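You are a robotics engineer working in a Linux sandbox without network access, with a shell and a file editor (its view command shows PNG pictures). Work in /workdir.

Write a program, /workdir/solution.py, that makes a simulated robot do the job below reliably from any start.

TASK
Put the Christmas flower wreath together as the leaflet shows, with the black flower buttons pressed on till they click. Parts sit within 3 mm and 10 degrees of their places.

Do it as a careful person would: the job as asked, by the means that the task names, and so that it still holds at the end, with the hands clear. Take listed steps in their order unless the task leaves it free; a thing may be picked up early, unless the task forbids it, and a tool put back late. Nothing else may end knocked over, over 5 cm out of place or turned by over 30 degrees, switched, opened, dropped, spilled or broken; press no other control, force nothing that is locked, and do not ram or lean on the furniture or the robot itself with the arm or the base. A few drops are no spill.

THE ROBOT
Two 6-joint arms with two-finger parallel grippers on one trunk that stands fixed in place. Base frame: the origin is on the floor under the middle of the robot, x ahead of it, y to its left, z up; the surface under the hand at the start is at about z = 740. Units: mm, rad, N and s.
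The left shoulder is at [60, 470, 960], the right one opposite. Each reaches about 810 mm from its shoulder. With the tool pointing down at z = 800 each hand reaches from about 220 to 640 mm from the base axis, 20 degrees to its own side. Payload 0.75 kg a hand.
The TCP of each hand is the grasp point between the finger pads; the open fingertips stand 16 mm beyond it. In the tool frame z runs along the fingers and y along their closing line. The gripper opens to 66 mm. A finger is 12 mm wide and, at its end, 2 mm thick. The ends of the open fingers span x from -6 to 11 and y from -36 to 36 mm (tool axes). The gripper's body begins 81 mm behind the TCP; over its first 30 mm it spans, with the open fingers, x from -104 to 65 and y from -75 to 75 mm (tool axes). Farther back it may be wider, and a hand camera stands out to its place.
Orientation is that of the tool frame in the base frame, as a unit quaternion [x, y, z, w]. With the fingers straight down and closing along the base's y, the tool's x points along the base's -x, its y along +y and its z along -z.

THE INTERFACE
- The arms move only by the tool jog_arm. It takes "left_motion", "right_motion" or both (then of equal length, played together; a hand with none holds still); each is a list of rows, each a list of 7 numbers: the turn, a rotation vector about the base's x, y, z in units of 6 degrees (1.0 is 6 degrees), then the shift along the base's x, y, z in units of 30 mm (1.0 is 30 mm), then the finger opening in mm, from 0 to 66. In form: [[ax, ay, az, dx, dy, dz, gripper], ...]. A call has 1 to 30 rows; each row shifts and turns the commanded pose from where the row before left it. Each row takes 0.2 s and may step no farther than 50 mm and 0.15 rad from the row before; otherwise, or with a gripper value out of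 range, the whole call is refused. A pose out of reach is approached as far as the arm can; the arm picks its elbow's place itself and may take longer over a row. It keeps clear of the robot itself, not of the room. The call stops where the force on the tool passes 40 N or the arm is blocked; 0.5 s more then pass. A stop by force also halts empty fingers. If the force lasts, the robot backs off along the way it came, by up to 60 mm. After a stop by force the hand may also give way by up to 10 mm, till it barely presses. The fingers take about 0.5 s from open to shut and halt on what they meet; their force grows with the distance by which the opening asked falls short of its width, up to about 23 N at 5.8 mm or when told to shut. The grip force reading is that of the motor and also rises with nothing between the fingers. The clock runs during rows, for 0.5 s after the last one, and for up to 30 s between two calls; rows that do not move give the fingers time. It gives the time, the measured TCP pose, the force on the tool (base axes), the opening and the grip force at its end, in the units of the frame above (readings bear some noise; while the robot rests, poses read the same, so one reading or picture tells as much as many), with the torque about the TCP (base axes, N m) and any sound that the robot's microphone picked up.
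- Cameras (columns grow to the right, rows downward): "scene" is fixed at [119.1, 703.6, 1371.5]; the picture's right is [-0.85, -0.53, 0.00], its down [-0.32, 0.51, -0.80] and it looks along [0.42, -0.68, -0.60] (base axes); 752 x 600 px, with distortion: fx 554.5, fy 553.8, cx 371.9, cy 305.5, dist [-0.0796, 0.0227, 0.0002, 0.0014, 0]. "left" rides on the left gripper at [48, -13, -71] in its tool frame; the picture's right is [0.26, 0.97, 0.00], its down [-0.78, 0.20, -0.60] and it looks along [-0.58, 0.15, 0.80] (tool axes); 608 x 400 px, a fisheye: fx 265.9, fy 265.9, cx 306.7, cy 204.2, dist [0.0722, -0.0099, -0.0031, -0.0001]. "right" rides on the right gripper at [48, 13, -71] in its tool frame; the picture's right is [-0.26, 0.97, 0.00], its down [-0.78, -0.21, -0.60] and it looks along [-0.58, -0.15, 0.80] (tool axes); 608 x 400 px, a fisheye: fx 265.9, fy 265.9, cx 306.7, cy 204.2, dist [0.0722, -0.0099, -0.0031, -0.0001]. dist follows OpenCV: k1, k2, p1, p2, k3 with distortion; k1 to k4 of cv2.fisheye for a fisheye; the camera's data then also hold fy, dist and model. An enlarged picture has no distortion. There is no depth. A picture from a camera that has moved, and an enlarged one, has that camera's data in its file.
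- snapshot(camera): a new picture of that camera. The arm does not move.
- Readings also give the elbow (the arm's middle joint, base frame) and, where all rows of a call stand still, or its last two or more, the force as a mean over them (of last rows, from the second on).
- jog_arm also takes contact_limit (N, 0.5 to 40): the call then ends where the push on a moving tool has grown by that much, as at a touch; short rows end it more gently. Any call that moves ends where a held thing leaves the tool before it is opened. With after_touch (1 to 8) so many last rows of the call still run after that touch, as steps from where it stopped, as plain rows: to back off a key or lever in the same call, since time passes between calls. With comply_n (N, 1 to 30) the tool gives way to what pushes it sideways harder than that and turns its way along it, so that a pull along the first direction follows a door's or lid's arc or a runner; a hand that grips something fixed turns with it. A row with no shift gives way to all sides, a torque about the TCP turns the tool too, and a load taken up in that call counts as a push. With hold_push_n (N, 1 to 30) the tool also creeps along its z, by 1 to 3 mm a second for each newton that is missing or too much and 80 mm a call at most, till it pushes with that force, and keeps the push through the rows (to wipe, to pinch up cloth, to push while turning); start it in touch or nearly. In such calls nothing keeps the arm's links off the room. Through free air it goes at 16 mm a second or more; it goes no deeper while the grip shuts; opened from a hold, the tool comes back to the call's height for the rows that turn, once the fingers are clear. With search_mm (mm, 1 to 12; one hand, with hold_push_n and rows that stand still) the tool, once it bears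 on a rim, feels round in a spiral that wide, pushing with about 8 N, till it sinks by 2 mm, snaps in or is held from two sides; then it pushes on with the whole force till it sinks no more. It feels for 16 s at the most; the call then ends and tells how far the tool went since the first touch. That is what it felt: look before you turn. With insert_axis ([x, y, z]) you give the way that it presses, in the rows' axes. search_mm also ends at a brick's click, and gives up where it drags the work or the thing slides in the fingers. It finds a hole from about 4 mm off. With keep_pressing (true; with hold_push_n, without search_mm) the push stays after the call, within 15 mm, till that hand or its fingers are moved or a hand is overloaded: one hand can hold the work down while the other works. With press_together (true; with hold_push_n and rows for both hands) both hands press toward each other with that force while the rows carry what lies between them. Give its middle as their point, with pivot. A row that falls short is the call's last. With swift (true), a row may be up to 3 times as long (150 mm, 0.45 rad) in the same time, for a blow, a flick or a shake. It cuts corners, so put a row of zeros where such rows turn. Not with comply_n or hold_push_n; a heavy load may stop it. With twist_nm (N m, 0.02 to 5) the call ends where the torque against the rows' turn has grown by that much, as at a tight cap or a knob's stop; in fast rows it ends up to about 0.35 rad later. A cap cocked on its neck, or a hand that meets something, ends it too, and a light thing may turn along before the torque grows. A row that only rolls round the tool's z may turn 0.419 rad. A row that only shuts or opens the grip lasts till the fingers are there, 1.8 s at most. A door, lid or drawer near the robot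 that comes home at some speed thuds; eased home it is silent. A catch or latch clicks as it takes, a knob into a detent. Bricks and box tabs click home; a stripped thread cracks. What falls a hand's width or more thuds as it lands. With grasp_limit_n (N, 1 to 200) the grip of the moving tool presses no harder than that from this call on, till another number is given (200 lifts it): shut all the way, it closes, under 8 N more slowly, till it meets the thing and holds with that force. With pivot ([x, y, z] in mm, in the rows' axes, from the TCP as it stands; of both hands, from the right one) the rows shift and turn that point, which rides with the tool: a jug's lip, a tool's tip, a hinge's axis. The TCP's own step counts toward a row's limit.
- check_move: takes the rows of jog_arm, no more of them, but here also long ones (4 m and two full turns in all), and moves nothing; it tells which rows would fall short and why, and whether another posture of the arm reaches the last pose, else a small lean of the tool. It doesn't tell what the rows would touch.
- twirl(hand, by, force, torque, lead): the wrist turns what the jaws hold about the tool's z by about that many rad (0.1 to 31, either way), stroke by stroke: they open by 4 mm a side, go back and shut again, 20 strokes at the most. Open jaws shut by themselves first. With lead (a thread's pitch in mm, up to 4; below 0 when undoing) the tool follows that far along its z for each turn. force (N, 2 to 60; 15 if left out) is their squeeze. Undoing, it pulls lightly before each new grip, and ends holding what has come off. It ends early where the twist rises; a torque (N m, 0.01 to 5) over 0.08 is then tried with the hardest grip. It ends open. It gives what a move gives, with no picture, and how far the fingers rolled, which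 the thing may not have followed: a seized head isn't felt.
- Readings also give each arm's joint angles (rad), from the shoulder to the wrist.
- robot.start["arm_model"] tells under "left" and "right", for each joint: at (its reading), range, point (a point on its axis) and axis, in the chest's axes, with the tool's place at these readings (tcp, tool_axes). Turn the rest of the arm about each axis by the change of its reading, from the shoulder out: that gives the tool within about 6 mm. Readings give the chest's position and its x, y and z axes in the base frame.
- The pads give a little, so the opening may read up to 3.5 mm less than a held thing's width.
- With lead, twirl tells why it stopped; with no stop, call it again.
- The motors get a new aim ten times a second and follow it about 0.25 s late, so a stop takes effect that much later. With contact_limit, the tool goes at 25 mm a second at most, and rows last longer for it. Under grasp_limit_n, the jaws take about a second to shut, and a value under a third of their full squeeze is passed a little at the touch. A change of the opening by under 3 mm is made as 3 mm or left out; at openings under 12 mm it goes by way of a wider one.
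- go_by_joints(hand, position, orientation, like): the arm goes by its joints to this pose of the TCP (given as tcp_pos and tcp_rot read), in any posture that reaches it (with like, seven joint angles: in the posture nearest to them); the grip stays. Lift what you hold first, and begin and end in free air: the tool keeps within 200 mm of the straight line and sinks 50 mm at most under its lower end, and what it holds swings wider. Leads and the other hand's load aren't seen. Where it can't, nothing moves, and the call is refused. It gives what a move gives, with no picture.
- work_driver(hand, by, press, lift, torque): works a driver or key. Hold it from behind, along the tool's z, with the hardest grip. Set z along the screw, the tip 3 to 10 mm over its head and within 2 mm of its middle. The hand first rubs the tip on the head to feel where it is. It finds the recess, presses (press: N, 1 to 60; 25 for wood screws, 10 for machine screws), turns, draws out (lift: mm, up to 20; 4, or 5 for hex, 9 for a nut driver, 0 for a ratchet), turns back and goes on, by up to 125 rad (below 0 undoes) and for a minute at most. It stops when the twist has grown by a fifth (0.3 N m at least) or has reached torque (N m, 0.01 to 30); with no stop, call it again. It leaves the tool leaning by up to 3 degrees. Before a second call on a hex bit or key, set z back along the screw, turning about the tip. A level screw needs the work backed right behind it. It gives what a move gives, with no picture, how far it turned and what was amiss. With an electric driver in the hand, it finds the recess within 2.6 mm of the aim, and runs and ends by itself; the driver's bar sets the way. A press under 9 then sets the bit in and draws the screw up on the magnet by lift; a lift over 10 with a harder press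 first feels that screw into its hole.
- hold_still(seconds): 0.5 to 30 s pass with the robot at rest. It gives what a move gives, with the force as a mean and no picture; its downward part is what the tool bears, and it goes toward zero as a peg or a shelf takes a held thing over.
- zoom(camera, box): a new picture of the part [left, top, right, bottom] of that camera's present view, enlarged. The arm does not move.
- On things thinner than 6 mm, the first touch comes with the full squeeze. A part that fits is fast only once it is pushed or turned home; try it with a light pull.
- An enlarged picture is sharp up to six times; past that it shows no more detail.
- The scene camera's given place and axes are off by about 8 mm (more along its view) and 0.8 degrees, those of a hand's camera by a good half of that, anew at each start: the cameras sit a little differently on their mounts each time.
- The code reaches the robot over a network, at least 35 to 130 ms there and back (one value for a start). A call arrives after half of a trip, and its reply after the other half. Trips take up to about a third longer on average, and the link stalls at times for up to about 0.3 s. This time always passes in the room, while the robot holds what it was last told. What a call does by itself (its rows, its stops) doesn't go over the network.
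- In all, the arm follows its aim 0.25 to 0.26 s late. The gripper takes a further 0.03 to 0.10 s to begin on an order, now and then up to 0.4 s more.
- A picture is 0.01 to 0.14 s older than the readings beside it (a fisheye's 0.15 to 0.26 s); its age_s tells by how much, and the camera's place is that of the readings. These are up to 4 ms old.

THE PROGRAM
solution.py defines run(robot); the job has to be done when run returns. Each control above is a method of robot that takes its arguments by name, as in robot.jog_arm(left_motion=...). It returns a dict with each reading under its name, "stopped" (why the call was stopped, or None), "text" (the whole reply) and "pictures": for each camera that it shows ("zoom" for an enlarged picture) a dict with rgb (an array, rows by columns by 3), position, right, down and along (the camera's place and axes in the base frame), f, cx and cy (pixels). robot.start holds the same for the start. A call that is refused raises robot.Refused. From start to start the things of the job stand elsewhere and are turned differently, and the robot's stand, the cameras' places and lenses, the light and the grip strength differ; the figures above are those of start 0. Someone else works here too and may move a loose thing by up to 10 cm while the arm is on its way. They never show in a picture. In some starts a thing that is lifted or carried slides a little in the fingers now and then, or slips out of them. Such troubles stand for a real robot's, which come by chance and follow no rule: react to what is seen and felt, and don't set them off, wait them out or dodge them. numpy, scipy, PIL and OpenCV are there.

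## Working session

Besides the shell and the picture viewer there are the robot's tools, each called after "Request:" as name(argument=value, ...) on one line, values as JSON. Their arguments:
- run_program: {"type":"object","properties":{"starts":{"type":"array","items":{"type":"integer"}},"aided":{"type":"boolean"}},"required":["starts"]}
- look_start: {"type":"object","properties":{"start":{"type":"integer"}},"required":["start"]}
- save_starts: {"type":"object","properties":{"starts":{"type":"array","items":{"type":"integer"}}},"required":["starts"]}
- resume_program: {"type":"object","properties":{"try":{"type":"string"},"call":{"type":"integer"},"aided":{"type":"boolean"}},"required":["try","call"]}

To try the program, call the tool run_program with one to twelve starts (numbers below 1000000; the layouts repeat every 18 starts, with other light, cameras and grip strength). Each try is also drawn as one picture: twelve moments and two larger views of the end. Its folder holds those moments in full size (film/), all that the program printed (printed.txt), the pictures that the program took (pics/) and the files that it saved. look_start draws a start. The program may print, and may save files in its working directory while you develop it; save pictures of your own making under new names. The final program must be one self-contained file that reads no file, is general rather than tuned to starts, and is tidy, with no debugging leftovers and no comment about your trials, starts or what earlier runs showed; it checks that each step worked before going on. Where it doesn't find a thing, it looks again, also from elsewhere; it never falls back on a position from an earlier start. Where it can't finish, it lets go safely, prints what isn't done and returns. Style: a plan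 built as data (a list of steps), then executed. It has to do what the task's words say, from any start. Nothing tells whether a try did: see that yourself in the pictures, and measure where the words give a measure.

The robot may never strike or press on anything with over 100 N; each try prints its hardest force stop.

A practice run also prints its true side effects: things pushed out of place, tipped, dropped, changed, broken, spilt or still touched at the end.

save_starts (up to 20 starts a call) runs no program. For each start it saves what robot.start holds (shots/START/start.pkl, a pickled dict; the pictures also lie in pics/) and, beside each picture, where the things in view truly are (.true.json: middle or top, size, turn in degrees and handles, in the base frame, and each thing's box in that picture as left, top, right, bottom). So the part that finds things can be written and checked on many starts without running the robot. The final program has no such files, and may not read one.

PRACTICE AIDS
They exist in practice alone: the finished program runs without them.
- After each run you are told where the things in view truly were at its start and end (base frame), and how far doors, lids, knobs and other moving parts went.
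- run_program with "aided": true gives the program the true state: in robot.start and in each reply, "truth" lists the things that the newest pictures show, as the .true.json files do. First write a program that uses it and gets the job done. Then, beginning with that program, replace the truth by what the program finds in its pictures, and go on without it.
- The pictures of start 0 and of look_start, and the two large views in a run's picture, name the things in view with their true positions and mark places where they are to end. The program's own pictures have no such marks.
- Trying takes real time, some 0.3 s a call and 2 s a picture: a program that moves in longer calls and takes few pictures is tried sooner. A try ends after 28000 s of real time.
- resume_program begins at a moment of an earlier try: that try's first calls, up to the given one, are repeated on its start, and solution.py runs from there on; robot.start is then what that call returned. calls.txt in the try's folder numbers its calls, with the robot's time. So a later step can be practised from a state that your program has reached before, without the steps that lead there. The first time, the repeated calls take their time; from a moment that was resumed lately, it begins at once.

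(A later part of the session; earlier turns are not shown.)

```bash
cd /workdir && cat src/10_head.py src/60_slide.py; cat dev/build.sh dev/tail.py
```

```text
"""Puts the Christmas flower wreath together.

Everything is measured with the hand cameras, by fitting edge models of the ring and the parts.
The ring is slid and turned on the table so that each peg or cup comes within reach of the arm
that has its part. Units are mm and rad. A hand's frame lies between its fingertips, with z up
along the fingers, y along their closing line and x away from the camera.
"""
import copy
import re
from dataclasses import dataclass
from itertools import product
from typing import Callable

import cv2
import numpy as np
from numpy import pi, radians
from numpy.linalg import norm
from scipy import ndimage
from scipy.spatial.transform import Rotation

TABLE, BOARD, STAND = 740.0, 748.0, 756.0      # heights at which parts rest
UP = np.array([0.0, 0.0, 1.0])


class Trouble(Exception):
    """A step did not go as meant."""


# ---------------------------------------------------------------- poses

def rot(vector):
    return cv2.Rodrigues(np.array(vector, float))[0]


def rotvec(matrix):
    return Rotation.from_matrix(matrix).as_rotvec()


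def frame(axes, origin):
    T = np.eye(4)
    T[:3, :3], T[:3, 3] = axes, origin
    return T


def pose(x=0.0, y=0.0, z=0.0, yaw=0.0, pitch=0.0):
    return frame(rot(UP * yaw) @ rot([0, pitch, 0]), (x, y, z))


def inv(T):
    return frame(T[:3, :3].T, -T[:3, :3].T @ T[:3, 3])


def apply(T, points):
    return np.asarray(points) @ T[:3, :3].T + T[:3, 3]


def raised(T, height):
    return pose(z=height) @ T


def offset(T, origin):
    """Shift and turn, in base axes, that lead from the pose origin to T."""
    return np.r_[T[:3, 3] - origin[:3, 3], rotvec(T[:3, :3] @ origin[:3, :3].T)]


def moved(T, step):
    return frame(rot(step[3:]) @ T[:3, :3], T[:3, 3] + step[:3])


def lean(T):
    """The level rotation vector that takes the vertical to the z axis of T."""
    axis = np.cross(UP, T[:3, 2])
    return axis * np.arctan2(norm(axis), T[2, 2]) / (norm(axis) + 1e-12)


def heading(T):
    axes = rot(-lean(T)) @ T[:3, :3]
    return np.arctan2(axes[1, 0], axes[0, 0])


def upright(T):
    return pose(*T[:3, 3], heading(T))


def wrap(angle, period=2 * pi):
    return (angle + period / 2) % period - period / 2


def unit(angle):
    return np.stack([np.cos(angle), np.sin(angle)], -1)


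def apart(A, B):
    """Distance of two poses, seen from above."""
    return norm(A[:2, 3] - B[:2, 3])


# ---------------------------------------------------------------- planning slides of the ring

BAND_GRIPS = [pose(yaw=radians(at + peg)) @ pose(RING_MIDDLE, 0, -9, side * pi / 2)
              for peg in range(0, 360, 90) for at in (25, 65) for side in (1, -1)]
BOW_CORNERS = np.array([(146, -29), (146, 0), (146, 29), (130, -29), (130, 29)]) @ (1, 1j)


def flat(T):
    return complex(T[0, 3], T[1, 3])


class Floor:
    """A map of the bare table around a place. Places on it are complex numbers."""

    STEP, HALF = 2.0, 360

    def __init__(self, centre):
        self.points = grid(centre, self.HALF, TABLE + 2, self.STEP)
        self.places = self.points[..., :2] @ (1, 1j)
        self.seen, self.edges = np.zeros(self.places.shape, bool), np.zeros(self.places.shape, bool)
        self.distance = None

    def add(self, view):
        seen, edges = clutter(view, self.points)
        self.seen |= seen
        self.edges |= edges

    def trust(self, place, radius):
        self.seen |= abs(self.places - place) < radius

    def blind_spot(self, radius):
        """The middle of the widest unseen patch within a radius; None if there are only thin gaps."""
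        width = ndimage.distance_transform_edt(~self.seen) * self.STEP
        width[abs(self.places - self.places.mean()) > radius] = 0
        return self.points.reshape(-1, 3)[width.argmax(), :2] if width.max() > 12 else None

    def close(self):
        """Ends the survey: what was not seen counts as taken, unless it is a thin gap."""
        labels, _ = ndimage.label(self.edges, np.ones((3, 3)))
        solid = self.edges & (np.bincount(labels.ravel()) > 10)[labels]
        unseen = ndimage.binary_opening(~self.seen, iterations=9, border_value=1)
        self.distance = ndimage.distance_transform_edt(np.pad(~(solid | unseen), 1))[1:-1, 1:-1] * self.STEP

    def room(self, places):
        index = (places - self.places[0, 0]) / self.STEP
        return self.distance[tuple(np.clip(np.round(part).astype(int), 0, len(self.places) - 1)
                                   for part in (index.imag, index.real))]

    def room_for_ring(self, centres, yaws):
        bow = centres[..., None] + np.exp(1j * yaws)[..., None] * BOW_CORNERS
        return np.minimum(self.room(centres) - RING_OUTER, self.room(bow).min(-1))


def plan_slide(floor, wreath, arms, seats, reach):
    """The best next straight slide of the ring to bring seats within reach of the first arm.

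    Gives the arm, its grip on the band and the ring's new pose as seen from the old one,
    or None where no slide helps.
    """
    centre, yaw = flat(wreath.T), heading(wreath.T)
    ticks, turns = np.arange(-27, 28) * 8.0, np.arange(-12, 12) * pi / 12
    x, y, turn = np.meshgrid(ticks, ticks, turns, indexing="ij")
    shift, here = x + 1j * y, (27, 27, 12)
    room = floor.room_for_ring(centre + shift, yaw + turn)
    margin = min(7, room[here] - 1)
    free, toll = room >= margin, 0.5 + 0.06 * np.maximum(16 - room, 0)

    places = (centre + shift)[..., None] + np.exp(1j * (yaw + turn))[..., None] * [flat(s) for s in seats]
    beyond = abs(places - complex(*arms[0].shoulder[:2])) - reach
    count = (beyond < 0).sum(-1)
    worth = 16 * count + np.clip(-beyond, 0, 25).sum(-1) / 10 + 0.15 * np.minimum(room, 25)
    cost = np.where(free & (count > 0), -worth, np.inf)
    for _ in range(70):
        nearby = np.min([np.roll(cost, way, axis) for axis in range(3) for way in (1, -1)], 0)
        cost = np.where(free, np.minimum(cost, nearby + toll), np.inf)

    better = (cost < cost[here]) & (abs(turn) < radians(125))
    if count[here]:
        better &= (cost < -worth[here] - 8) & ((count > count[here]) | (cost < cost[here] - 2.5))
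    effort = cost + 0.02 * abs(shift) + 0.8 * abs(turn) - 2 * (cost == -worth)
    shift, turn, effort = shift[better], turn[better], effort[better]
    along = np.linspace(0, 1, 13)
    centres, yaws = centre + shift[:, None] * along, yaw + turn[:, None] * along
    room = floor.room_for_ring(centres, yaws)
    effort = np.where(room.min(1) >= margin - 1, effort + 0.2 * np.maximum(16 - room[:, -1], 0), np.inf)

    choice, least = None, np.inf
    for arm, grip in ((arm, grip) for arm in arms for grip in BAND_GRIPS):
        if not len(effort) or clearance(apply(grip, hand_points(OPEN)), wreath.posts()) < 1:
            continue
        outward = np.exp(1j * yaws) * flat(grip)
        hand = centres + outward - complex(*arm.shoulder[:2])
        roll = wrap(yaws + heading(grip) - np.angle(hand))
        finger = floor.room(centres + outward * (1 + 37 / RING_MIDDLE))[:, [0, -1]]
        possible = ((abs(hand) < FULL_REACH - 12) & (abs(roll) < ROLL_LIMIT - 0.1)).all(1) & (finger > 4).all(1)
        total = np.where(possible, effort + 4 * (arm is not arms[0]) + abs(hand).max(1) / 60, np.inf)
        k = total.argmin()
        if total[k] < least:
            local = shift[k] * np.exp(-1j * yaw)
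            choice, least = (arm, grip, (local.real, local.imag, turn[k])), total[k]
    note('plan',cost[here],count[here],margin,len(effort),least,choice and choice[0].side,np.array(choice[2] if choice else 0))  #DEV
    return choice

#!/bin/bash
# build.sh [experiment]  -> solution.py with dev tail ; build.sh final -> clean
cd /workdir
if [ "$1" = final ]; then cat src/*.py | grep -v '#DEV' > solution.py; else cat src/*.py ${1:+dev/$1.py} dev/tail.py > solution.py; fi
python3 -m py_compile solution.py && wc -l solution.py


# ================= development only
import pickle, time, traceback
class Recorder:
    def __init__(s, robot):
        s.r=robot; s.start=robot.start; s.Refused=robot.Refused; s.log=[]; s.n=0
        s.first=s.strip(robot.start)
    def strip(s, reply):
        r=dict(reply)
        if r.get('pictures'): r['pictures']={k:{a:b for a,b in p.items() if a!='rgb'} for k,p in r['pictures'].items()}
        return r
    def __getattr__(s, name):
        def call(**k):
            s.n+=1
            try: reply=getattr(s.r,name)(**k)
            except s.Refused as e:
                s.log.append((name,k,str(e))); note('REFUSED',name,e); raise
            s.log.append((name,k,s.strip(reply))); s.t=reply.get('time_s',s.__dict__.get('t',0))
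            if reply.get('stopped') or any('out of reach' in a for a in reply): note('STOP',name,reply['stopped'],[a for a in reply if 'reach' in a])
            return reply
        return call
REC=None; NOTES=[]
def note(*a):
    s=' '.join(np.array2string(x,precision=2,suppress_small=True,max_line_width=200) if isinstance(x,np.ndarray) else '%.2f'%x if isinstance(x,float) else str(x) for x in a)
    s='[%d %.0f] '%(REC.n,REC.__dict__.get('t',0))+s if REC else s
    NOTES.append(s)
    if ECHO: print(s)
ECHO=False
def ps(T): return np.r_[T[:3,3],np.degrees(np.r_[lean(T)[:2],heading(T)])]
_run=run
def run(robot):
    global REC
    REC=Recorder(robot); t0=time.process_time()
    try: _run(REC)
    except Exception:
        note(traceback.format_exc()); print(traceback.format_exc()[-600:])
    finally:
        note('cpu',time.process_time()-t0)
        if not ECHO:
            pickle.dump((REC.first,REC.log),open('log.pkl','wb')); open('notes.txt','w').write('\n'.join(NOTES)+'\n')
def dev_floor(floor,T):
    im=np.dstack([np.where(floor.seen,255,150)]*3).astype(np.uint8); im[floor.distance==0]=(0,0,200); im[floor.edges]=0
    cv2.circle(im,(180,180),61,(0,160,0)); cv2.imwrite(('/workdir/pics/' if ECHO else '')+'floor%03d.png'%REC.n,im[::-1])
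```

```bash
cd /workdir && for s in 414 426; do echo == $s; grep -n -B7 -A2 'stopped on its way down' runs/047_start$s/notes.txt; done; echo; grep -c bears runs/047_start*/notes.txt; grep -h -B3 -A2 bears runs/047_start*/notes.txt | head -120
```

```text
== 414
880-[907 1462] pose cost 2.90 None
881-[908 1465] land [ 2.04 -0.11  6.98 -4.61 -8.33  4.76] [-1.58  0.4  -3.81  3.74  6.52  1.65]
882-[909 1468] land [ 0.64  0.45  2.88 -0.54 -3.34  1.51] [-0.77  0.35 -1.41  1.89  3.19  3.55]
883-[910 1470] land [ 0.84 -0.87  1.48 -3.91 -7.73  0.41] [-0.51  0.53 -0.26  1.68  1.85  4.15]
884-[911 1473] land [ 1.29 -1.01  1.78  1.15 -1.15  2.06] [-0.18  0.18  0.34  0.12 -1.24  4.31]
885-[911 1473] bears 1.78
886-[912 1476] land [ 0.67 -1.75  5.7  -2.48 -3.6   1.14] [ 0.34 -0.22 -3.81  0.58 -1.7   5.14]
887:[912 1476] TROUBLE the hand was stopped on its way down
888-[917 1484] ring [ 441.16  -68.66  754.26   -0.08    0.15 -146.41] q 0.87 409 marks 239 304 [0.12 0.11 0.32 0.4  0.37 0.14]
889-[920 1488] found candle None [ 546.15 -304.19  744.06   -0.06   -0.08    0.01] 0.61
== 426
646-[710 1023] spot (420+520j) 103.58
647-[710 1023] set down 30.00 [419.73 521.2  750.02 -30.     0.    90.  ] [419.95 527.5  750.98  90.     0.54  13.38]
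648-[713 1030] land [-0.59 -0.19  4.87 -1.97 -0.17 -4.4 ] [ 0.39  0.72 -4.63  5.68 -0.9  -0.48]
649-[714 1033] land [-0.43  0.2   2.55 -1.01 -3.12  2.09] [ 0.15  0.64 -2.68  4.89 -0.97 -2.24]
650-[715 1035] land [ 2.04  0.31  2.9   3.24 -4.85  3.78] [-0.02  0.72 -1.66  4.49 -2.21 -1.4 ]
651-[715 1035] bears 2.90
652-[716 1038] land [ 0.05  0.54  5.95 -1.17 -6.22  1.43] [ 0.8   0.84 -4.63  5.79 -4.16  0.11]
653:[716 1038] TROUBLE the hand was stopped on its way down
654-[726 1050] spot (420+520j) 102.31
655-[726 1050] set down -32.90 [419.73 521.4  748.18  32.9   -0.    90.  ] [ 420.    520.    755.05   -0.    179.57 -167.12]

runs/047_start414/notes.txt:2
runs/047_start415/notes.txt:6
runs/047_start416/notes.txt:0
runs/047_start419/notes.txt:1
runs/047_start420/notes.txt:1
runs/047_start421/notes.txt:0
runs/047_start423/notes.txt:4
runs/047_start425/notes.txt:0
runs/047_start426/notes.txt:5
runs/047_start427/notes.txt:3
runs/047_start428/notes.txt:1
runs/047_start430/notes.txt:3
[598 958] pose cost 27.56 -0.73
[599 963] land [ 2.33 -0.65  1.92 -1.45 -4.3   1.31] [-0.26  0.08  0.93  1.12 -2.5  -0.02]
[600 966] land [ 1.02 -0.18  2.2   1.32 -1.66 -1.75] [ 0.67 -0.17  1.69  0.55 -4.22  0.5 ]
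[600 966] bears 2.20
[601 969] land [-1.41 -0.73 -0.56  0.43  6.53  0.56] [ 1.08 -0.24  0.93  1.07 -4.89 -0.2 ]
[602 971] land [-1.15  0.76 -0.65 -0.53  4.34  4.34] [ 0.52 -0.54  0.7   1.25 -2.28  0.03]
--
[909 1468] land [ 0.64  0.45  2.88 -0.54 -3.34  1.51] [-0.77  0.35 -1.41  1.89  3.19  3.55]
[910 1470] land [ 0.84 -0.87  1.48 -3.91 -7.73  0.41] [-0.51  0.53 -0.26  1.68  1.85  4.15]
[911 1473] land [ 1.29 -1.01  1.78  1.15 -1.15  2.06] [-0.18  0.18  0.34  0.12 -1.24  4.31]
[911 1473] bears 1.78
[912 1476] land [ 0.67 -1.75  5.7  -2.48 -3.6   1.14] [ 0.34 -0.22 -3.81  0.58 -1.7   5.14]
[912 1476] TROUBLE the hand was stopped on its way down
--
[189 272] pose cost 0.15 None
[190 275] land [ 0.4  -0.73  1.89 -1.96 -8.77 -0.98] [ 0.77  0.76  0.01  2.75 -0.19 -1.13]
[191 278] land [ 0.19 -0.19  2.21  0.37 -1.94 -1.13] [ 0.93  0.47  0.76  1.96 -3.7  -1.52]
[191 278] bears 2.21
[192 280] land [ 1.53 -0.58  2.1  -3.45 -2.94  1.16] [ 1.    0.4   0.01  2.11 -4.47 -1.97]
[192 280] bears 2.10
[193 283] land [ 0.2   0.83  2.1  -1.49 -2.35  5.1 ] [ 1.62  0.16  0.01  0.73 -5.65 -1.51]
[193 283] bears 2.10
[194 285] land [-1.31  0.13  1.89 -1.05 -4.39 -1.07] [ 1.69  0.5   0.01  0.14 -6.59  0.54]
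[194 285] bears 1.89
[195 285] at grip [ 1.44 -0.12 -8.73] [0.26 0.46 0.29] 0.94
[196 288] land [-0.06 -0.11  2.85  2.22  6.79 -0.86] [ 1.17  0.55  0.01 -0.29 -8.34  0.11]
--
[458 696] set down -15.00 [425.24 570.71 743.83  15.    -0.    90.  ] [420.   570.   740.07   0.     0.   119.91]
[461 703] land [  1.33  -2.01   2.02  -3.3  -13.18   5.78] [-0.34  0.67 -0.08  1.1   3.66 -1.09]
[462 705] land [ 1.14  0.19  1.92 -3.57 -8.74  6.24] [ 0.19 -0.13  0.73 -0.22 -1.61  1.22]
[462 705] bears 1.92
[463 707] sink 6.00 -1.20
[464 708] sink 7.80 -1.00
--
[726 1082] land [ 1.63 -0.26  3.62  0.93 -6.24 -2.78] [-0.62 -0.49 -1.58  2.39  3.01 -2.85]
[727 1084] land [ 1.6   1.02  2.42 -5.34 -6.97 -0.76] [ 0.03 -0.6  -0.13  2.77  0.51 -3.96]
[728 1087] land [ 0.89 -0.3   2.53 -2.98 -5.39  1.46] [ 0.67 -0.19  0.84  0.63 -2.27 -4.27]
[728 1087] bears 2.53
[729 1089] land [ 0.64 -1.32  4.42  2.17 -0.34  1.14] [ 1.03 -0.31 -1.58 -0.56 -4.43 -3.68]
[730 1092] land [ 0.71 -0.21  2.33  0.2   0.05 -0.84] [ 1.28 -0.84  0.19  0.31 -4.57 -3.23]
--
[695 983] pose cost 2.99 None
[696 986] land [ 1.31  0.82  2.91 -1.68 -5.19  2.47] [-0.6  -0.79 -0.69  2.82  1.01 -1.82]
[697 988] land [ 1.47  0.59  2.51  2.72 -2.22 -0.96] [-0.08 -0.46  0.48  2.15 -1.07 -0.83]
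[697 988] bears 2.51
[698 991] land [ 0.96  0.36  3.39 -3.4  -0.63 -2.82] [ 0.51 -0.23 -0.69  3.24 -1.96 -1.21]
[699 993] land [ 0.22 -0.88  1.9   0.01 -3.    3.04] [ 0.89 -0.08  0.67  1.88 -2.21 -2.34]
--
[358 516] pose cost 9.99 None
[359 521] land [ 0.7  -0.33  4.09  1.66  1.16 -0.15] [ 0.81  0.55  1.92  2.1  -5.76  0.01]
[360 524] land [ 0.05  0.58  3.97 -2.22 -1.18  6.1 ] [ 1.09  0.42  3.55  2.77 -5.3  -0.05]
[360 524] bears 3.97
[360 524] TROUBLE the hand was stopped on its way down
[365 532] ring [ 386.39  111.23  753.5    -0.15    0.13 -116.98] q 0.80 430 marks 207 272 [0.14 0.13 0.28 0.39 0.41 0.15]
--
[833 1224] pose cost 0.28 None
[834 1226] land [  2.47  -1.01   1.61  -1.93 -11.43  -3.54] [-0.31  0.25 -0.02  1.18  1.94 -0.42]
[835 1229] land [ 0.98 -0.25  1.95  1.91 -3.9   6.28] [ 0.68 -0.16  0.62  0.41 -2.63 -1.84]
[835 1229] bears 1.95
[836 1232] land [ 1.65 -0.74  1.91  0.38 -1.58  2.25] [ 1.07 -0.26 -0.02  1.17 -4.19  0.67]
[836 1232] bears 1.91
[837 1234] land [ 0.6   0.46  1.6   0.34 -1.66 -1.75] [ 1.73 -0.55 -0.02  1.32 -4.82  1.57]
[837 1234] bears 1.60
[838 1234] at grip [-0.15  0.15 -5.6 ] [0.47 0.09 0.4 ] 0.77
[839 1237] land [-0.55  0.36  1.32 -0.69  2.66 -1.05] [ 1.97 -0.37 -0.02  1.46 -5.48  0.87]
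--
[1085 1621] pose cost 2.85 None
[1086 1624] land [ 0.5  -1.89  1.52 -2.46 -5.14 -4.21] [-0.29  0.82 -0.12  3.04  1.16 -0.07]
[1087 1627] land [ 1.45 -1.6   1.91 -4.18  0.37  2.31] [-0.09  0.06  0.48  2.06 -0.9  -1.75]
[1087 1627] bears 1.91
[1088 1630] land [ 0.09 -0.53  2.7  -2.57  0.59  4.44] [ 0.49 -0.57 -0.12  0.39 -0.75 -0.83]
[1089 1632] land [ 0.23  0.02  0.4  -3.71  2.68 -1.98] [ 0.53 -0.78  0.96 -0.64 -0.51  0.95]
--
[571 825] pose cost 0.19 None
[572 830] land [ 0.63 -0.14  2.54 -2.72 -4.27  2.51] [-1.09  0.32 -2.74  3.42  5.44 -1.44]
[573 832] land [ 0.62 -0.07  2.15  1.21 -3.61  0.54] [-0.83  0.26 -1.72  2.33  3.74 -0.43]
[573 832] bears 2.15
[574 835] land [ 0.29  0.24  3.4   1.19 -3.57 -1.42] [-0.59  0.23 -2.74  2.82  2.29 -0.22]
[575 837] land [ 0.31 -1.02  1.62 -5.63  1.34  2.63] [-0.47  0.33 -1.38  3.3   0.86 -0.78]
--
[689 985] pose cost 4.85 0.52
[690 990] land [ 1.55  0.64  3.38  2.99 -2.91  0.97] [-1.56  0.5  -4.63  3.8   8.13 -0.98]
[691 993] land [ 1.47 -0.65  3.51 -0.83 -7.98  2.25] [-0.94  0.75 -3.28  5.    6.97 -0.6 ]
[691 993] bears 3.51
[692 996] land [-0.22  1.01  2.48  1.08 -2.34 -0.65] [-0.35  0.5  -4.63  4.67  3.77  0.3 ]
[693 998] land [ 0.47  0.74  1.89 -2.18 -0.28 -1.49] [-0.44  0.9  -3.64  5.1   2.84  0.04]
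[694 1001] land [ 1.04  0.4   2.17  4.02 -1.28  0.64] [-0.26  1.2  -2.88  4.23  2.73 -0.55]
[694 1001] bears 2.17
[695 1001] slid? 0.58 0.58
[695 1001] at grip [-1.39 -0.42 -5.72] [-0.26 -0.56 -0.16] 0.58
[696 1004] land [ 2.11  0.13  3.87 -3.03 -8.92  2.73] [ 0.16  1.36 -4.63  5.84  2.21 -0.3 ]
[697 1006] land [-1.28 -1.09  1.54 -0.1   2.92 -0.06] [ 1.    1.41 -3.08  4.62 -1.35  0.79]
[698 1009] land [-0.25 -0.64  1.53  2.75 -1.78 -3.12] [ 0.49  0.97 -2.47  4.58 -0.19  0.77]
[698 1009] bears 1.53
[699 1009] slid? 0.60 0.61
[699 1009] at grip [ 0.29  0.27 -1.32] [-0.3  -0.56  0.38] 0.60
--
[713 1030] land [-0.59 -0.19  4.87 -1.97 -0.17 -4.4 ] [ 0.39  0.72 -4.63  5.68 -0.9  -0.48]
[714 1033] land [-0.43  0.2   2.55 -1.01 -3.12  2.09] [ 0.15  0.64 -2.68  4.89 -0.97 -2.24]
[715 1035] land [ 2.04  0.31  2.9   3.24 -4.85  3.78] [-0.02  0.72 -1.66  4.49 -2.21 -1.4 ]
[715 1035] bears 2.90
[716 1038] land [ 0.05  0.54  5.95 -1.17 -6.22  1.43] [ 0.8   0.84 -4.63  5.79 -4.16  0.11]
[716 1038] TROUBLE the hand was stopped on its way down
--
[358 517] pose cost 0.12 None
[359 520] land [ 2.6   0.27  1.93 -2.93 -9.75 -1.18] [-0.71  0.48 -0.14  2.24  0.04  0.23]
[360 522] land [ 1.38 -0.35  2.16 -0.31 -4.81  2.8 ] [ 0.32  0.58  0.64  1.06 -3.86 -0.25]
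[360 522] bears 2.16
[361 525] land [ 0.52 -0.45  2.44  1.56  2.19  1.07] [ 0.88  0.44 -0.14  0.94 -5.79  0.87]
[361 525] bears 2.44
[362 528] land [ 0.44 -0.15  1.8   1.56  2.19  1.07] [ 1.09  0.26 -0.14  1.57 -4.91  1.3 ]
[363 530] land [-0.13 -0.1   1.18  0.88 -2.18 -0.99] [ 1.26  0.2   0.58  2.19 -4.03  1.73]
--
[399 584] pose cost 22.87 0.00
[400 590] land [  2.79  -0.35   1.92  -0.14 -11.17   3.1 ] [ 0.11  0.18 -0.39  1.72  0.74 -1.37]
[401 592] land [ 1.68 -0.56  1.65 -4.81 -4.51 -1.09] [ 1.22  0.04  0.38  1.66 -3.72 -0.13]
[401 592] bears 1.65
[402 595] land [-0.07  0.45  2.3   0.55  1.75 -0.96] [ 1.89 -0.19 -0.39 -0.26 -5.53 -0.57]
[403 597] land [ 0.26 -0.54  1.28  1.27 -2.81  3.34] [ 1.87 -0.01  0.53 -0.04 -4.83 -0.95]
--
```

```bash
cd /workdir && grep -h -E 'push|HEARD|STOP' runs/047_start426/notes.txt | head -80
```

```text
[530 770] push 2.50 3.50 [340.11   1.41 776.53   1.34   0.52 -66.24]
[531 771] HEARD snap
[531 771] push 5.00 5.80 [340.16   1.27 774.4    1.22   0.32 -66.24]
[592 855] push 2.50 6.80 [324.41  14.59 776.13   0.54   0.55 -55.17]
[593 856] push 5.00 8.10 [324.95  14.03 776.     0.33   0.4  -55.11]
[594 857] push 7.50 10.80 [325.29  13.58 775.48   0.12   0.25 -55.11]
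[595 858] HEARD snap
[595 858] push 10.00 11.50 [325.15  13.26 773.98   0.07   0.4  -55.11]
[618 889] push 2.50 8.00 [434.46  96.88 775.55   0.14   1.1  -39.99]
[619 890] push 5.00 10.10 [434.76  96.68 775.45   0.14   1.1  -39.99]
[620 891] push 7.50 11.60 [434.98  96.24 775.14  -0.01   1.03 -39.98]
[621 892] push 10.00 10.80 [435.41  95.82 772.92  -0.05   0.92 -39.98]
[622 893] push 12.50 13.10 [435.61  95.92 771.02  -0.04   0.92 -39.98]
[623 894] push 15.00 14.30 [435.9   95.69 771.02  -0.15   0.96 -39.98]
[624 895] push 17.50 20.80 [436.03  95.58 770.91  -0.19   0.85 -39.98]
[625 896] push 20.00 21.40 [436.13  95.48 770.81  -0.19   0.85 -39.98]
[626 897] push 22.50 24.10 [436.33  95.38 770.91  -0.19   0.85 -39.98]
[627 898] push 25.00 27.00 [436.46  95.27 770.8   -0.23   0.74 -39.98]
[628 899] push 27.50 28.20 [436.66  95.27 770.7   -0.23   0.74 -39.98]
[629 900] push 30.00 33.10 [436.89  95.06 770.59  -0.27   0.64 -39.98]
[630 901] push 32.50 34.30 [437.11  94.62 770.58  -0.42   0.57 -39.97]
[631 902] STOP jog_arm stopped in row 2 (left hand): the force on the tool passed its limit at 42 N (the readings are from after the stop); the commanded pose is now the measured one []
[631 902] push 35.00 2.70 [436.67  94.5  771.09  -0.49   0.71 -39.97]
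[641 920] push 2.50 4.60 [435.98  95.98 788.71   0.08   0.   -40.22]
[642 921] push 5.00 6.50 [435.88  96.28 786.11   0.08   0.01 -40.22]
[643 922] push 7.50 8.70 [436.34  95.86 786.09   0.    -0.21 -40.22]
[644 923] push 10.00 11.30 [436.33  95.83 785.79  -0.11  -0.17 -40.22]
[645 924] HEARD snap
[645 924] push 12.50 12.90 [437.18  95.37 784.87  -0.29  -0.35 -40.21]
[844 1235] push 2.50 5.70 [419.71  61.   775.39   0.82   0.88 -53.96]
[845 1236] push 5.00 8.10 [420.23  60.48 775.18   0.77   0.78 -53.85]
[846 1237] HEARD snap
[846 1237] push 7.50 11.20 [419.94  60.54 774.06   0.62   0.72 -53.85]
```

```bash
cd /workdir && cat > dev/pp2.py <<'E'
import glob,re,numpy as np
rows=[]
for f in sorted(glob.glob('runs/047_*/notes.txt')+glob.glob('runs/036_*/notes.txt')):
    seq=[];heard=False
    def flush():
        global seq,heard
        if seq: rows.append((f[5:17],heard,len(seq),seq[0][2],seq[0][2]-seq[max(len(seq)-2,0)][2],max(s[1] for s in seq)))
        seq=[];heard=False
    for l in open(f):
        if 'HEARD' in l: heard=True
        elif ' push ' in l:
            v=[float(x) for x in re.findall(r'-?\d+\.?\d*',l.split('push')[1])]
            if v[0]==2.5 and seq: flush()
            seq.append((v[0],v[1],v[4]))
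        elif 'STOP' not in l: flush()
ing=[r for r in rows if r[3]<783]; sh=[r for r in rows if r[3]>=783]
print(len(ing),len(sh))
for r in rows:
    if not r[1] or r[4]>2 or r[5]>16 or r[3]>783: print(r[0],r[1],r[2],'%.1f %.1f %.1f'%r[3:])
E
python3 dev/pp2.py
```

```text
92 1
036_start199 True 5 774.3 0.5 16.2
036_start202 True 4 775.6 0.2 16.1
036_start205 True 6 775.7 2.0 15.8
036_start211 True 5 775.8 0.3 17.5
036_start213 True 4 775.9 1.0 16.2
036_start215 True 3 776.0 0.2 17.1
036_start215 True 5 774.8 0.6 19.8
047_start415 True 5 776.0 0.6 17.9
047_start419 True 7 778.1 6.2 17.1
047_start423 True 5 775.9 0.3 16.3
047_start423 True 4 776.4 0.4 16.6
047_start423 True 5 775.9 0.3 17.8
047_start425 True 4 778.3 3.9 14.3
047_start426 False 14 775.5 5.0 34.3
047_start426 True 5 788.7 2.9 12.9
047_start428 True 4 775.3 0.2 16.1
```

```bash
cd /workdir && cat src/20_shapes.py src/30_vision.py
```

```text
# ---------------------------------------------------------------- edge models
# A model maps the camera's place, in the thing's frame, to rows of visible edge points:
# point, tangent, outward normal, colour step from outside to inside (zero: any), weight.

ANY = np.zeros(3)
BRIGHT = np.ones(3) / 3 ** 0.5
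GREEN = np.array([-1, 1, 0]) / 2 ** 0.5
RED = -GREEN
WAX = np.array([0.45, -0.89, 0])


def edges(points, tangent, normal, shade, weight=1.0):
    columns = [np.broadcast_to(c, (len(points), 3)) for c in (points, tangent, normal, shade)]
    return np.column_stack(columns + [np.broadcast_to(weight, len(points))])


def line(a, b, normal, shade, count, weight=1.0):
    along = np.subtract(b, a)
    points = a + (np.arange(count)[:, None] + 0.5) / count * along
    return edges(points, along / norm(along), normal, shade, weight)


def circle(radius, count, centre=(0, 0)):
    """A flat curve, as rows of x, y and normal; a negative radius makes a hole."""
    u = unit((np.arange(count) + 0.5) * 2 * pi / count)
    return np.c_[centre + abs(radius) * u, np.sign(radius) * u]


def polyline(corners, count):
    corners = np.array(corners, float)
    steps = np.diff(corners, axis=0)
    length = np.r_[0, np.cumsum(norm(steps, axis=1))]
    s = (np.arange(count) + 0.5) * length[-1] / count
    t = steps[np.searchsorted(length, s) - 1]
    return np.c_[np.interp(s, length, corners[:, 0]), np.interp(s, length, corners[:, 1]),
                 t[:, ::-1] * [1, -1] / norm(t, axis=1)[:, None]]


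def stroke(a, b, width, count):
    middle = polyline([a, b], count)
    return np.vstack([np.c_[middle[:, :2] + s * middle[:, 2:] * width / 2, s * middle[:, 2:]]
                      for s in (1, -1)])


def repeated(times, *curves, mirror=True):
    c = np.vstack(curves)
    if mirror:
        c = np.r_[c, c * [1, -1, 1, -1]]
    turns = [rot(UP * 2 * pi * i / times)[:2, :2].T for i in range(times)]
    return np.vstack([np.c_[c[:, :2] @ R, c[:, 2:] @ R] for R in turns])


def rim(curve, z, shade, weight=1.0):
    zero = np.zeros(len(curve))
    return edges(np.c_[curve[:, :2], zero + z], np.c_[-curve[:, 3], curve[:, 2], zero],
                 np.c_[curve[:, 2:], zero], shade, weight)


def facing(curve, eye):
    """Cosine between the wall under a curve and the line of sight."""
    to_eye = eye[:2] - curve[:, :2]
    return (to_eye * curve[:, 2:]).sum(1) / np.sqrt((to_eye ** 2).sum(1) + eye[2] ** 2)


def plate(curve, bottom, top, eye, shade=BRIGHT):
    f = facing(curve, eye)
    return np.r_[rim(curve, top, np.where(f[:, None] > 0.05, shade, ANY),
                     np.where(abs(f - 0.03) < 0.06, 0.3, 1.0)),
                 rim(curve, bottom, ANY, (f > 0.2) * 0.3)]


def flanks(centre, radius, bottom, top, eye, shade, count, weight=1.0):
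    """The two outlines of an upright cylinder."""
    to_eye = eye[:2] - centre
    half = np.arccos(min(radius / (norm(to_eye) + 1e-9), 1))
    weight *= norm(to_eye) > radius + 0.12 * eye[2]
    return np.vstack([line(np.r_[centre + radius * u, bottom], np.r_[centre + radius * u, top],
                           np.r_[u, 0], shade, count, weight)
                      for u in unit(np.arctan2(to_eye[1], to_eye[0]) + np.array([half, -half]))])


def behind(rows, eye, posts):
    """The rows that the upright cylinders (x, y, radius, top) do not hide."""
    posts = np.reshape(posts, (-1, 4))
    ray = ((eye[:2] - rows[:, :2]) @ (1, 1j))[:, None]
    start = (rows[:, :2] @ (1, 1j))[:, None] - posts[:, :2] @ (1, 1j)
    end = (posts[:, 3] - rows[:, 2:3]) / (eye[2] - rows[:, 2:3])
    t = np.clip(-(start * ray.conj()).real / (abs(ray) ** 2 + 1e-9), 0, np.maximum(end, 0))
    return rows[((end < 1e-3) | (abs(start + t * ray) > posts[:, 2])).all(1)]


def lathe(profile):
    u = unit(np.arange(48) * pi / 24)
    return np.vstack([np.c_[r * u, np.full(48, z)] for r, z in profile])


def silhouette(body, eye, shade, count):
    """The outline of a convex body, given as points."""
    middle = body.mean(0)
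    ahead = (middle - eye) / norm(middle - eye)
    right = np.cross(ahead, [0.6, 0.8, 0])
    rays = body - eye
    uv = rays @ np.c_[right, np.cross(ahead, right)] / (rays @ ahead)[:, None]
    hull = cv2.convexHull(np.float32(uv * 1e3), returnPoints=False).ravel()
    hull = np.r_[hull, hull[0]]
    length = np.r_[0, np.cumsum(norm(np.diff(uv[hull], axis=0), axis=1))]
    s = (np.arange(count) + 0.5) * length[-1] / count
    points = np.stack([np.interp(s, length, c) for c in body[hull].T], 1)
    tangent = np.diff(body[hull], axis=0)[np.searchsorted(length, s) - 1]
    normal = np.cross(tangent, points - eye)
    normal *= (np.sign((normal * (points - middle)).sum(1)) / norm(normal, axis=1))[:, None]
    return edges(points, tangent / norm(tangent, axis=1)[:, None], normal, shade)


LEAF_OUTLINE = repeated(2, polyline(
    [(38.5, 0), (37.4, 2.44), (35, 5.15), (31.2, 8.37), (27.1, 10.76), (23, 12.39), (18.4, 13),
     (14.7, 12.66), (10.5, 11.23), (8, 9.6)], 24))
LEAF_VEINS = np.r_[
    repeated(2, *[stroke((x + 1.5, 1.6), (x + 6, 6.5), 0.55, 3) for x in (12, 18, 24)]),
    repeated(2, stroke((13, 0), (35, 0), 0.85, 10), mirror=False)]
LEAF_SLOT = repeated(2, polyline([(0, 3.38), (6.4, 3.38)], 5), polyline([(6.95, 2.9), (6.95, 0)], 3))

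PETAL = np.linspace(0, 1.52, 20)
FLOWER_OUTLINE = repeated(5, polyline((14.6, 0) + unit(PETAL) * (10.4, 9.5), 11))
FLOWER_STROKES = np.r_[
    repeated(5, stroke(9.3 * unit(radians(16)), 15.5 * unit(radians(16)), 1.36, 3)),
    repeated(5, stroke((9.3, 0), (19, 0), 1.36, 5), [(8.3, 0, -1, 0), (19.8, 0, 1, 0)], mirror=False)]

BERRY = 20.62 * unit(pi / 6)
COLLAR_OUTLINE = repeated(
    6, polyline([(29.5, 0), (28.7, 1.82), (26.3, 3.44), (24.3, 6.81)], 7),
    polyline([(24.1, 6.81), (21.9, 5.4)], 2),
    polyline(BERRY + 3.87 * unit(radians(np.linspace(-40, 30, 6))), 3))
COLLAR_BERRIES = repeated(6, circle(3.21, 14, BERRY), mirror=False)
COLLAR_VEINS = repeated(6, stroke((19, 0), (28, 0), 0.7, 5), mirror=False)

BUTTON_PROFILE = np.array([(3.2, 1.3), (4.5, 0), (8, 0), (8, 9.6), (7.2, 12.2), (4.1, 14.2), (0.3, 14.7)])
BUTTON_BODY = lathe(BUTTON_PROFILE)
CANDLE_RADIUS, CANDLE_TOP = 10.4, 70.5
CANDLE_PROFILE = np.array([(CANDLE_RADIUS, 0), (CANDLE_RADIUS, CANDLE_TOP), (8.2, 72.3), (2, 72.3)])
FLAME_BODY = lathe([(2, 73), (4.05, 78.2), (3.15, 85.3), (0.55, 92.9)])


def leaf_edges(eye):
    if eye[2] < 0:
        hub = circle(10.5, 40)
        return np.r_[plate(LEAF_OUTLINE, 4.5, 0, eye), plate(hub[abs(hub[:, 0]) < 6], 8, 0, eye),
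                     rim(LEAF_SLOT, 0, BRIGHT)]
    blade = np.r_[plate(LEAF_OUTLINE, 0, 4.5, eye), rim(LEAF_VEINS, 4.5, BRIGHT, 0.6)]
    return np.r_[behind(blade, eye, [(0, 0, 11, 8)]), rim(LEAF_SLOT, 8, BRIGHT),
                 rim(circle(10.5, 40), 8, ANY, 0.5)]


def flower_edges(eye):
    if eye[2] < 0:
        return np.r_[plate(FLOWER_OUTLINE, 8, 3.5, eye), rim(circle(11, 40), 0, ANY, 0.7),
                     rim(circle(-4.15, 20), 0, BRIGHT)]
    return np.r_[plate(FLOWER_OUTLINE, 3.5, 8, eye), rim(FLOWER_STROKES, 8, BRIGHT, 0.7),
                 rim(circle(-4.15, 20), 8, ANY)]


def collar_edges(eye):
    if eye[2] < 0:
        return np.r_[plate(COLLAR_OUTLINE, 6.5, 2, eye), rim(circle(17.3, 48), 0, GREEN)]
    holly = np.r_[plate(COLLAR_OUTLINE, 2, 6.5, eye, GREEN), rim(COLLAR_BERRIES, 6.5, RED),
                  rim(COLLAR_VEINS, 6.5, BRIGHT, 0.7)]
    hub = np.r_[circle(17.3, 48), circle(-14.8, 48)]
    return np.r_[behind(holly, eye, [(0, 0, 17.8, 10)]),
                 rim(hub, 10, BRIGHT, (facing(hub, eye) > 0.08) * 0.5)]


def creases(profile, eye):
    """The circles at the corners of a turned body's profile, but for the last, where they show."""
    rows, before = [], False
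    for (r, z), (dr, dz) in zip(profile, np.diff(profile, axis=0)):
        curve = circle(r, 32)
        sight = eye - np.c_[curve[:, :2], np.full(len(curve), z)]
        after = (dz * (sight[:, :2] * curve[:, 2:]).sum(1) - dr * sight[:, 2]) > 0.1 * np.hypot(dr, dz) * norm(eye)
        rows.append(rim(curve, z, ANY, after | before))
        before = after
    return np.vstack(rows)


def button_outline(eye):
    return silhouette(BUTTON_BODY, eye, -BRIGHT, 60)


def button_edges(eye):
    return np.r_[button_outline(eye), creases(BUTTON_PROFILE[0 if eye[2] < 0 else 2:6], eye)]


def whole_candle_edges(eye, shade=RED):
    flame = silhouette(FLAME_BODY, eye, ANY, 30)
    corners = behind(creases(CANDLE_PROFILE, eye), eye, [(0, 0, 4.8, 88)])
    corners[corners[:, 2] == 0, 9:12] = shade
    return np.r_[flanks(np.zeros(2), CANDLE_RADIUS, 1, CANDLE_TOP - 2, eye, shade, 36),
                 flame[flame[:, 2] > 75], corners]


def candle_edges(eye):
    """A candle with its foot hidden in a holder or a cup."""
    rows = whole_candle_edges(eye, WAX)
    return rows[rows[:, 2] > 20]


RING_TOP, RING_OUTER, RING_INNER, RING_MIDDLE = TABLE + 14, 122.4, 72.3, 97.5
PEGS = RING_MIDDLE * unit(radians([0, 90, 180, 270]))
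CUPS = RING_MIDDLE * unit(radians([45, 135, 225, 315]))
PEG_HEIGHT, CUP_HEIGHT = 24.4, 16.0
BOW = np.array([(x, y, z) for x in (118, 147) for y in (-31, 31) for z in (-14, 0)])


def band_edges(eye):
    curve = np.r_[circle(RING_OUTER, 240), circle(-RING_INNER, 150)]
    f = facing(curve, eye)
    return np.r_[rim(curve, 0, np.where(f[:, None] > 0, GREEN, -BRIGHT), abs(f - 0.04) > 0.06),
                 rim(curve, TABLE - RING_TOP, -BRIGHT, (f > 0.1) * 0.3)]


def cup_edges(eye):
    rows = []
    for cup in CUPS:
        wall, bore = circle(13.3, 40, cup), circle(-11, 32, cup)
        rows += [rim(wall, CUP_HEIGHT, np.where(facing(wall, eye)[:, None] > -0.6, BRIGHT, ANY)),
                 rim(bore, CUP_HEIGHT - 1, BRIGHT, (facing(bore, eye) > -0.5) * 0.5)]
    return np.vstack(rows)


def peg_edges(peg, eye):
    tip = circle(2.95, 12, peg)
    return np.r_[flanks(peg, 2.95, 9, PEG_HEIGHT - 4, eye, RED, 6),
                 rim(tip, PEG_HEIGHT - 2, BRIGHT, facing(tip, eye) > -0.45)]


def finger_point(gap, side, far, outer, height):
    """A point on one of the four long edges of a finger."""
    x = 4.9 + 0.375 * height if far else -4.9 - 0.185 * height
    y = gap / 2 + (1.9 + 0.45 * height if outer else 0.103 * height - 0.17)
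    return np.array([x, side * y, height])


def finger_edges(gap, eye):
    rows = []
    for side in (1, -1):
        def at(far, outer, height):
            return finger_point(gap, side, far, outer, height)
        inside_seen = float(gap / 2 - side * eye[1] > 4)
        rows += [line(at(0, 1, 1), at(0, 1, 22), (-1, side, -0.5), -BRIGHT, 20),
                 line(at(1, 0, 1), at(1, 0, 55), (1, 0, 0), -BRIGHT, 30, inside_seen),
                 line(at(0, 0, 0) + (1, 0, 0), at(1, 0, 0) - (1, 0, 0), -UP, -BRIGHT, 12, inside_seen),
                 line(at(0, 0, 0), at(0, 1, 0), -UP, -BRIGHT, 2, 0.5)]
    return np.vstack(rows)


def finger_bodies(gap):
    """Convex pieces of the fingers, as points: the wedge, its knuckle and its base."""
    bodies = []
    for side in (1, -1):
        bodies.append([finger_point(gap, side, far, outer, h)
                       for far in (0, 1) for outer in (0, 1) for h in np.linspace(0, 70, 15)])
        across = side * (gap / 2 + np.linspace(6.9, 27, 4))
        bodies.append([(x, y, z) for x, z in circle(10.4, 16, (-12.7, 65.4))[:, :2] for y in across])
        bodies.append([(x, y * 1.04, z) for x in (-12.7, 0, 26.6) for y in across for z in (70, 85)])
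    return [np.array(body) for body in bodies]


# ---------------------------------------------------------------- pictures and fitting

def sample(image, uv):
    return cv2.remap(image, np.ascontiguousarray(uv, np.float32), None, cv2.INTER_LINEAR,
                     borderMode=cv2.BORDER_REPLICATE)


class View:
    """A picture with its camera's pose T and a mask of the pixels that show the room."""

    def __init__(self, picture, T):
        self.rgb = np.asarray(picture["rgb"])
        self.f, self.centre = picture["f"], np.array([picture["cx"], picture["cy"]])
        self.fisheye = np.array(picture["dist"]) if picture.get("model") == "fisheye" else None
        self.T = T
        self.mask = np.ones(self.rgb.shape[:2], np.uint8)
        if self.fisheye is not None:
            rows, columns = np.indices(self.mask.shape)
            self.mask[np.hypot(columns - self.centre[0], rows - self.centre[1]) > 300] = 0
        self.slopes = {}

    def project(self, points):
        c = (points - self.T[:3, 3]) @ self.T[:3, :3]
        if self.fisheye is None:
            return self.centre + self.f * c[..., :2] / np.maximum(c[..., 2:], 0.5)
        r = np.hypot(c[..., 0], c[..., 1]) + 1e-9
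        angle = np.arctan2(r, c[..., 2])
        bent = angle * np.polyval(np.r_[self.fisheye[::-1], 1], np.minimum(angle, 1.4) ** 2)
        return self.centre + c[..., :2] * (self.f * bent / r)[..., None]

    def shows(self, uv):
        height, width = self.mask.shape
        u, v = np.round(uv[..., 0]).astype(int), np.round(uv[..., 1]).astype(int)
        inside = (u > 2) & (u < width - 3) & (v > 2) & (v < height - 3)
        return inside & (self.mask[v * inside, u * inside] > 0)

    def without(self, bodies, T):
        """The same view with convex bodies at the pose T masked out."""
        view = copy.copy(self)
        view.mask = self.mask.copy()
        for body in bodies:
            hull = cv2.convexHull(np.int32(self.project(apply(T, body))))
            cv2.fillConvexPoly(view.mask, hull, 0)
            cv2.polylines(view.mask, [hull], True, 0, 7)
        return view

    def gradient(self, blur):
        if blur not in self.slopes:
            image = cv2.GaussianBlur(np.float32(self.rgb), (0, 0), blur)
            self.slopes[blur] = [cv2.Sobel(image, -1, dx, 1 - dx, scale=blur * 0.31) for dx in (1, 0)]
        return self.slopes[blur]

    def from_above(self, points):
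        """Colours and visibility of a grid of points."""
        uv = self.project(points)
        return np.float32(sample(self.rgb, uv)), self.shows(uv)

    def colour(self, points):
        colours, seen = self.from_above(points[None])
        return np.median(colours[seen], 0) if seen.sum() > 2 else np.full(3, np.nan)


def grid(centre, half, z, step):
    ticks = np.arange(-half, half + step / 2, step)
    x, y = np.meshgrid(centre[0] + ticks, centre[1] + ticks)
    return np.dstack([x, y, np.full_like(x, z)])


def match(view, model, T, slack):
    """Seeks each model edge along its normal, about slack mm to either side.

    Gives for each point: where it is, the offset found and its change with the point's place
    (both in units of the slack), the confidence in that edge, and the model's weight.
    """
    rows = model(apply(inv(T), view.T[:3, 3]))
    rows = rows[(rows[:, 12] > 0) & view.shows(view.project(apply(T, rows[:, :3])))]
    if len(rows) < 3:
        return np.zeros((0, 9))
    points, shade = apply(T, rows[:, :3]), rows[:, 9:12]
    uv = view.project(points)
    change = np.stack([(view.project(points + 0.05 * e) - uv) / 0.05 for e in np.eye(3)], 2)
    tangent, outward = (np.einsum("nij,nj->ni", change, rows[:, k:k + 3] @ T[:3, :3].T) for k in (3, 6))
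    tangent /= norm(tangent, axis=1)[:, None] + 1e-9
    normal = tangent[:, ::-1] * [1, -1]
    normal *= np.sign((outward * normal).sum(1))[:, None]

    width = max(slack * view.f / np.median(norm(points - view.T[:3, 3], axis=1)), 1.0)
    blur = 0.8 if width < 2.5 and view.f < 500 else 1.5 if width < 8 else 3.0
    reach = np.ceil(4.4 * width / blur) + 1
    steps = np.arange(-reach, reach + 1) * blur / 2
    probes = uv[:, None] + normal[:, None] * steps[:, None]
    gx, gy = (sample(g, probes) for g in view.gradient(blur))

    def contrast(direction):
        g = gx * direction[:, None, :1] + gy * direction[:, None, 1:]
        return np.where(shade.any(1)[:, None], -(g * shade[:, None]).sum(2), norm(g, axis=2))

    across = contrast(normal)
    strength = np.maximum(across - 1.2 * abs(contrast(tangent)), 0)[:, 1:-1]
    strength *= (across[:, 1:-1] >= across[:, :-2]) & (across[:, 1:-1] > across[:, 2:])
    strength *= view.shows(probes[:, 1:-1])
    best = (strength / (strength + 15) * np.exp(-0.3 * (steps[1:-1] / width) ** 2)).argmax(1)
    each = np.arange(len(rows))
    a, b, c = (across[each, best + k] for k in range(3))
    found = steps[best + 1] + blur / 2 * np.clip((a - c) / 2 / np.minimum(a - 2 * b + c, -1e-6), -0.5, 0.5)
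    confidence = strength[each, best] ** 2 / (strength[each, best] ** 2 + 8 ** 2)
    return np.c_[points, found / width, np.einsum("ni,nij->nj", normal, change) / width,
                 confidence, rows[:, 12]]


@dataclass
class Fit:
    T: np.ndarray
    quality: float = 0.0    # share of the visible model edges that were found
    support: float = 0.0    # their number
    doubt: tuple = (np.inf,) * 6


def best(fits):
    return max(fits, key=lambda found: found.quality)


FINE, SHARP = (1.2, 0.7, 0.4, 0.3, 0.3), (0.2, 0.15, 0.15)      # slacks in mm, round by round


def fit(model, guess, view, slacks, prior):
    """Fits a model's pose; prior holds how far each shift and turn may be off the guess."""
    T, stiffness = guess, np.diag(1 / np.square(prior, dtype=float))
    for slack in slacks:
        m = match(view, model, T, slack)
        if not len(m):
            return Fit(T)
        J = np.c_[m[:, 4:7], np.cross(m[:, :3] - T[:3, 3], m[:, 4:7])]
        error, trust = m[:, 3], m[:, 7] * m[:, 8]
        pull, step = stiffness @ offset(T, guess), np.zeros(6)
        for scale in (1.5, 1, 0.7, 0.5, 0.5):
            weight = trust / (1 + ((error - J @ step) / scale) ** 2) ** 2
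            information = J.T @ (J * weight[:, None]) + stiffness
            step = np.linalg.solve(information, J.T @ (weight * error) - pull)
        T = moved(T, step)
    support = trust[abs(error - J @ step) < 1].sum()
    return Fit(T, support / m[:, 8].sum(), support, np.sqrt(np.diag(np.linalg.inv(information))))
```

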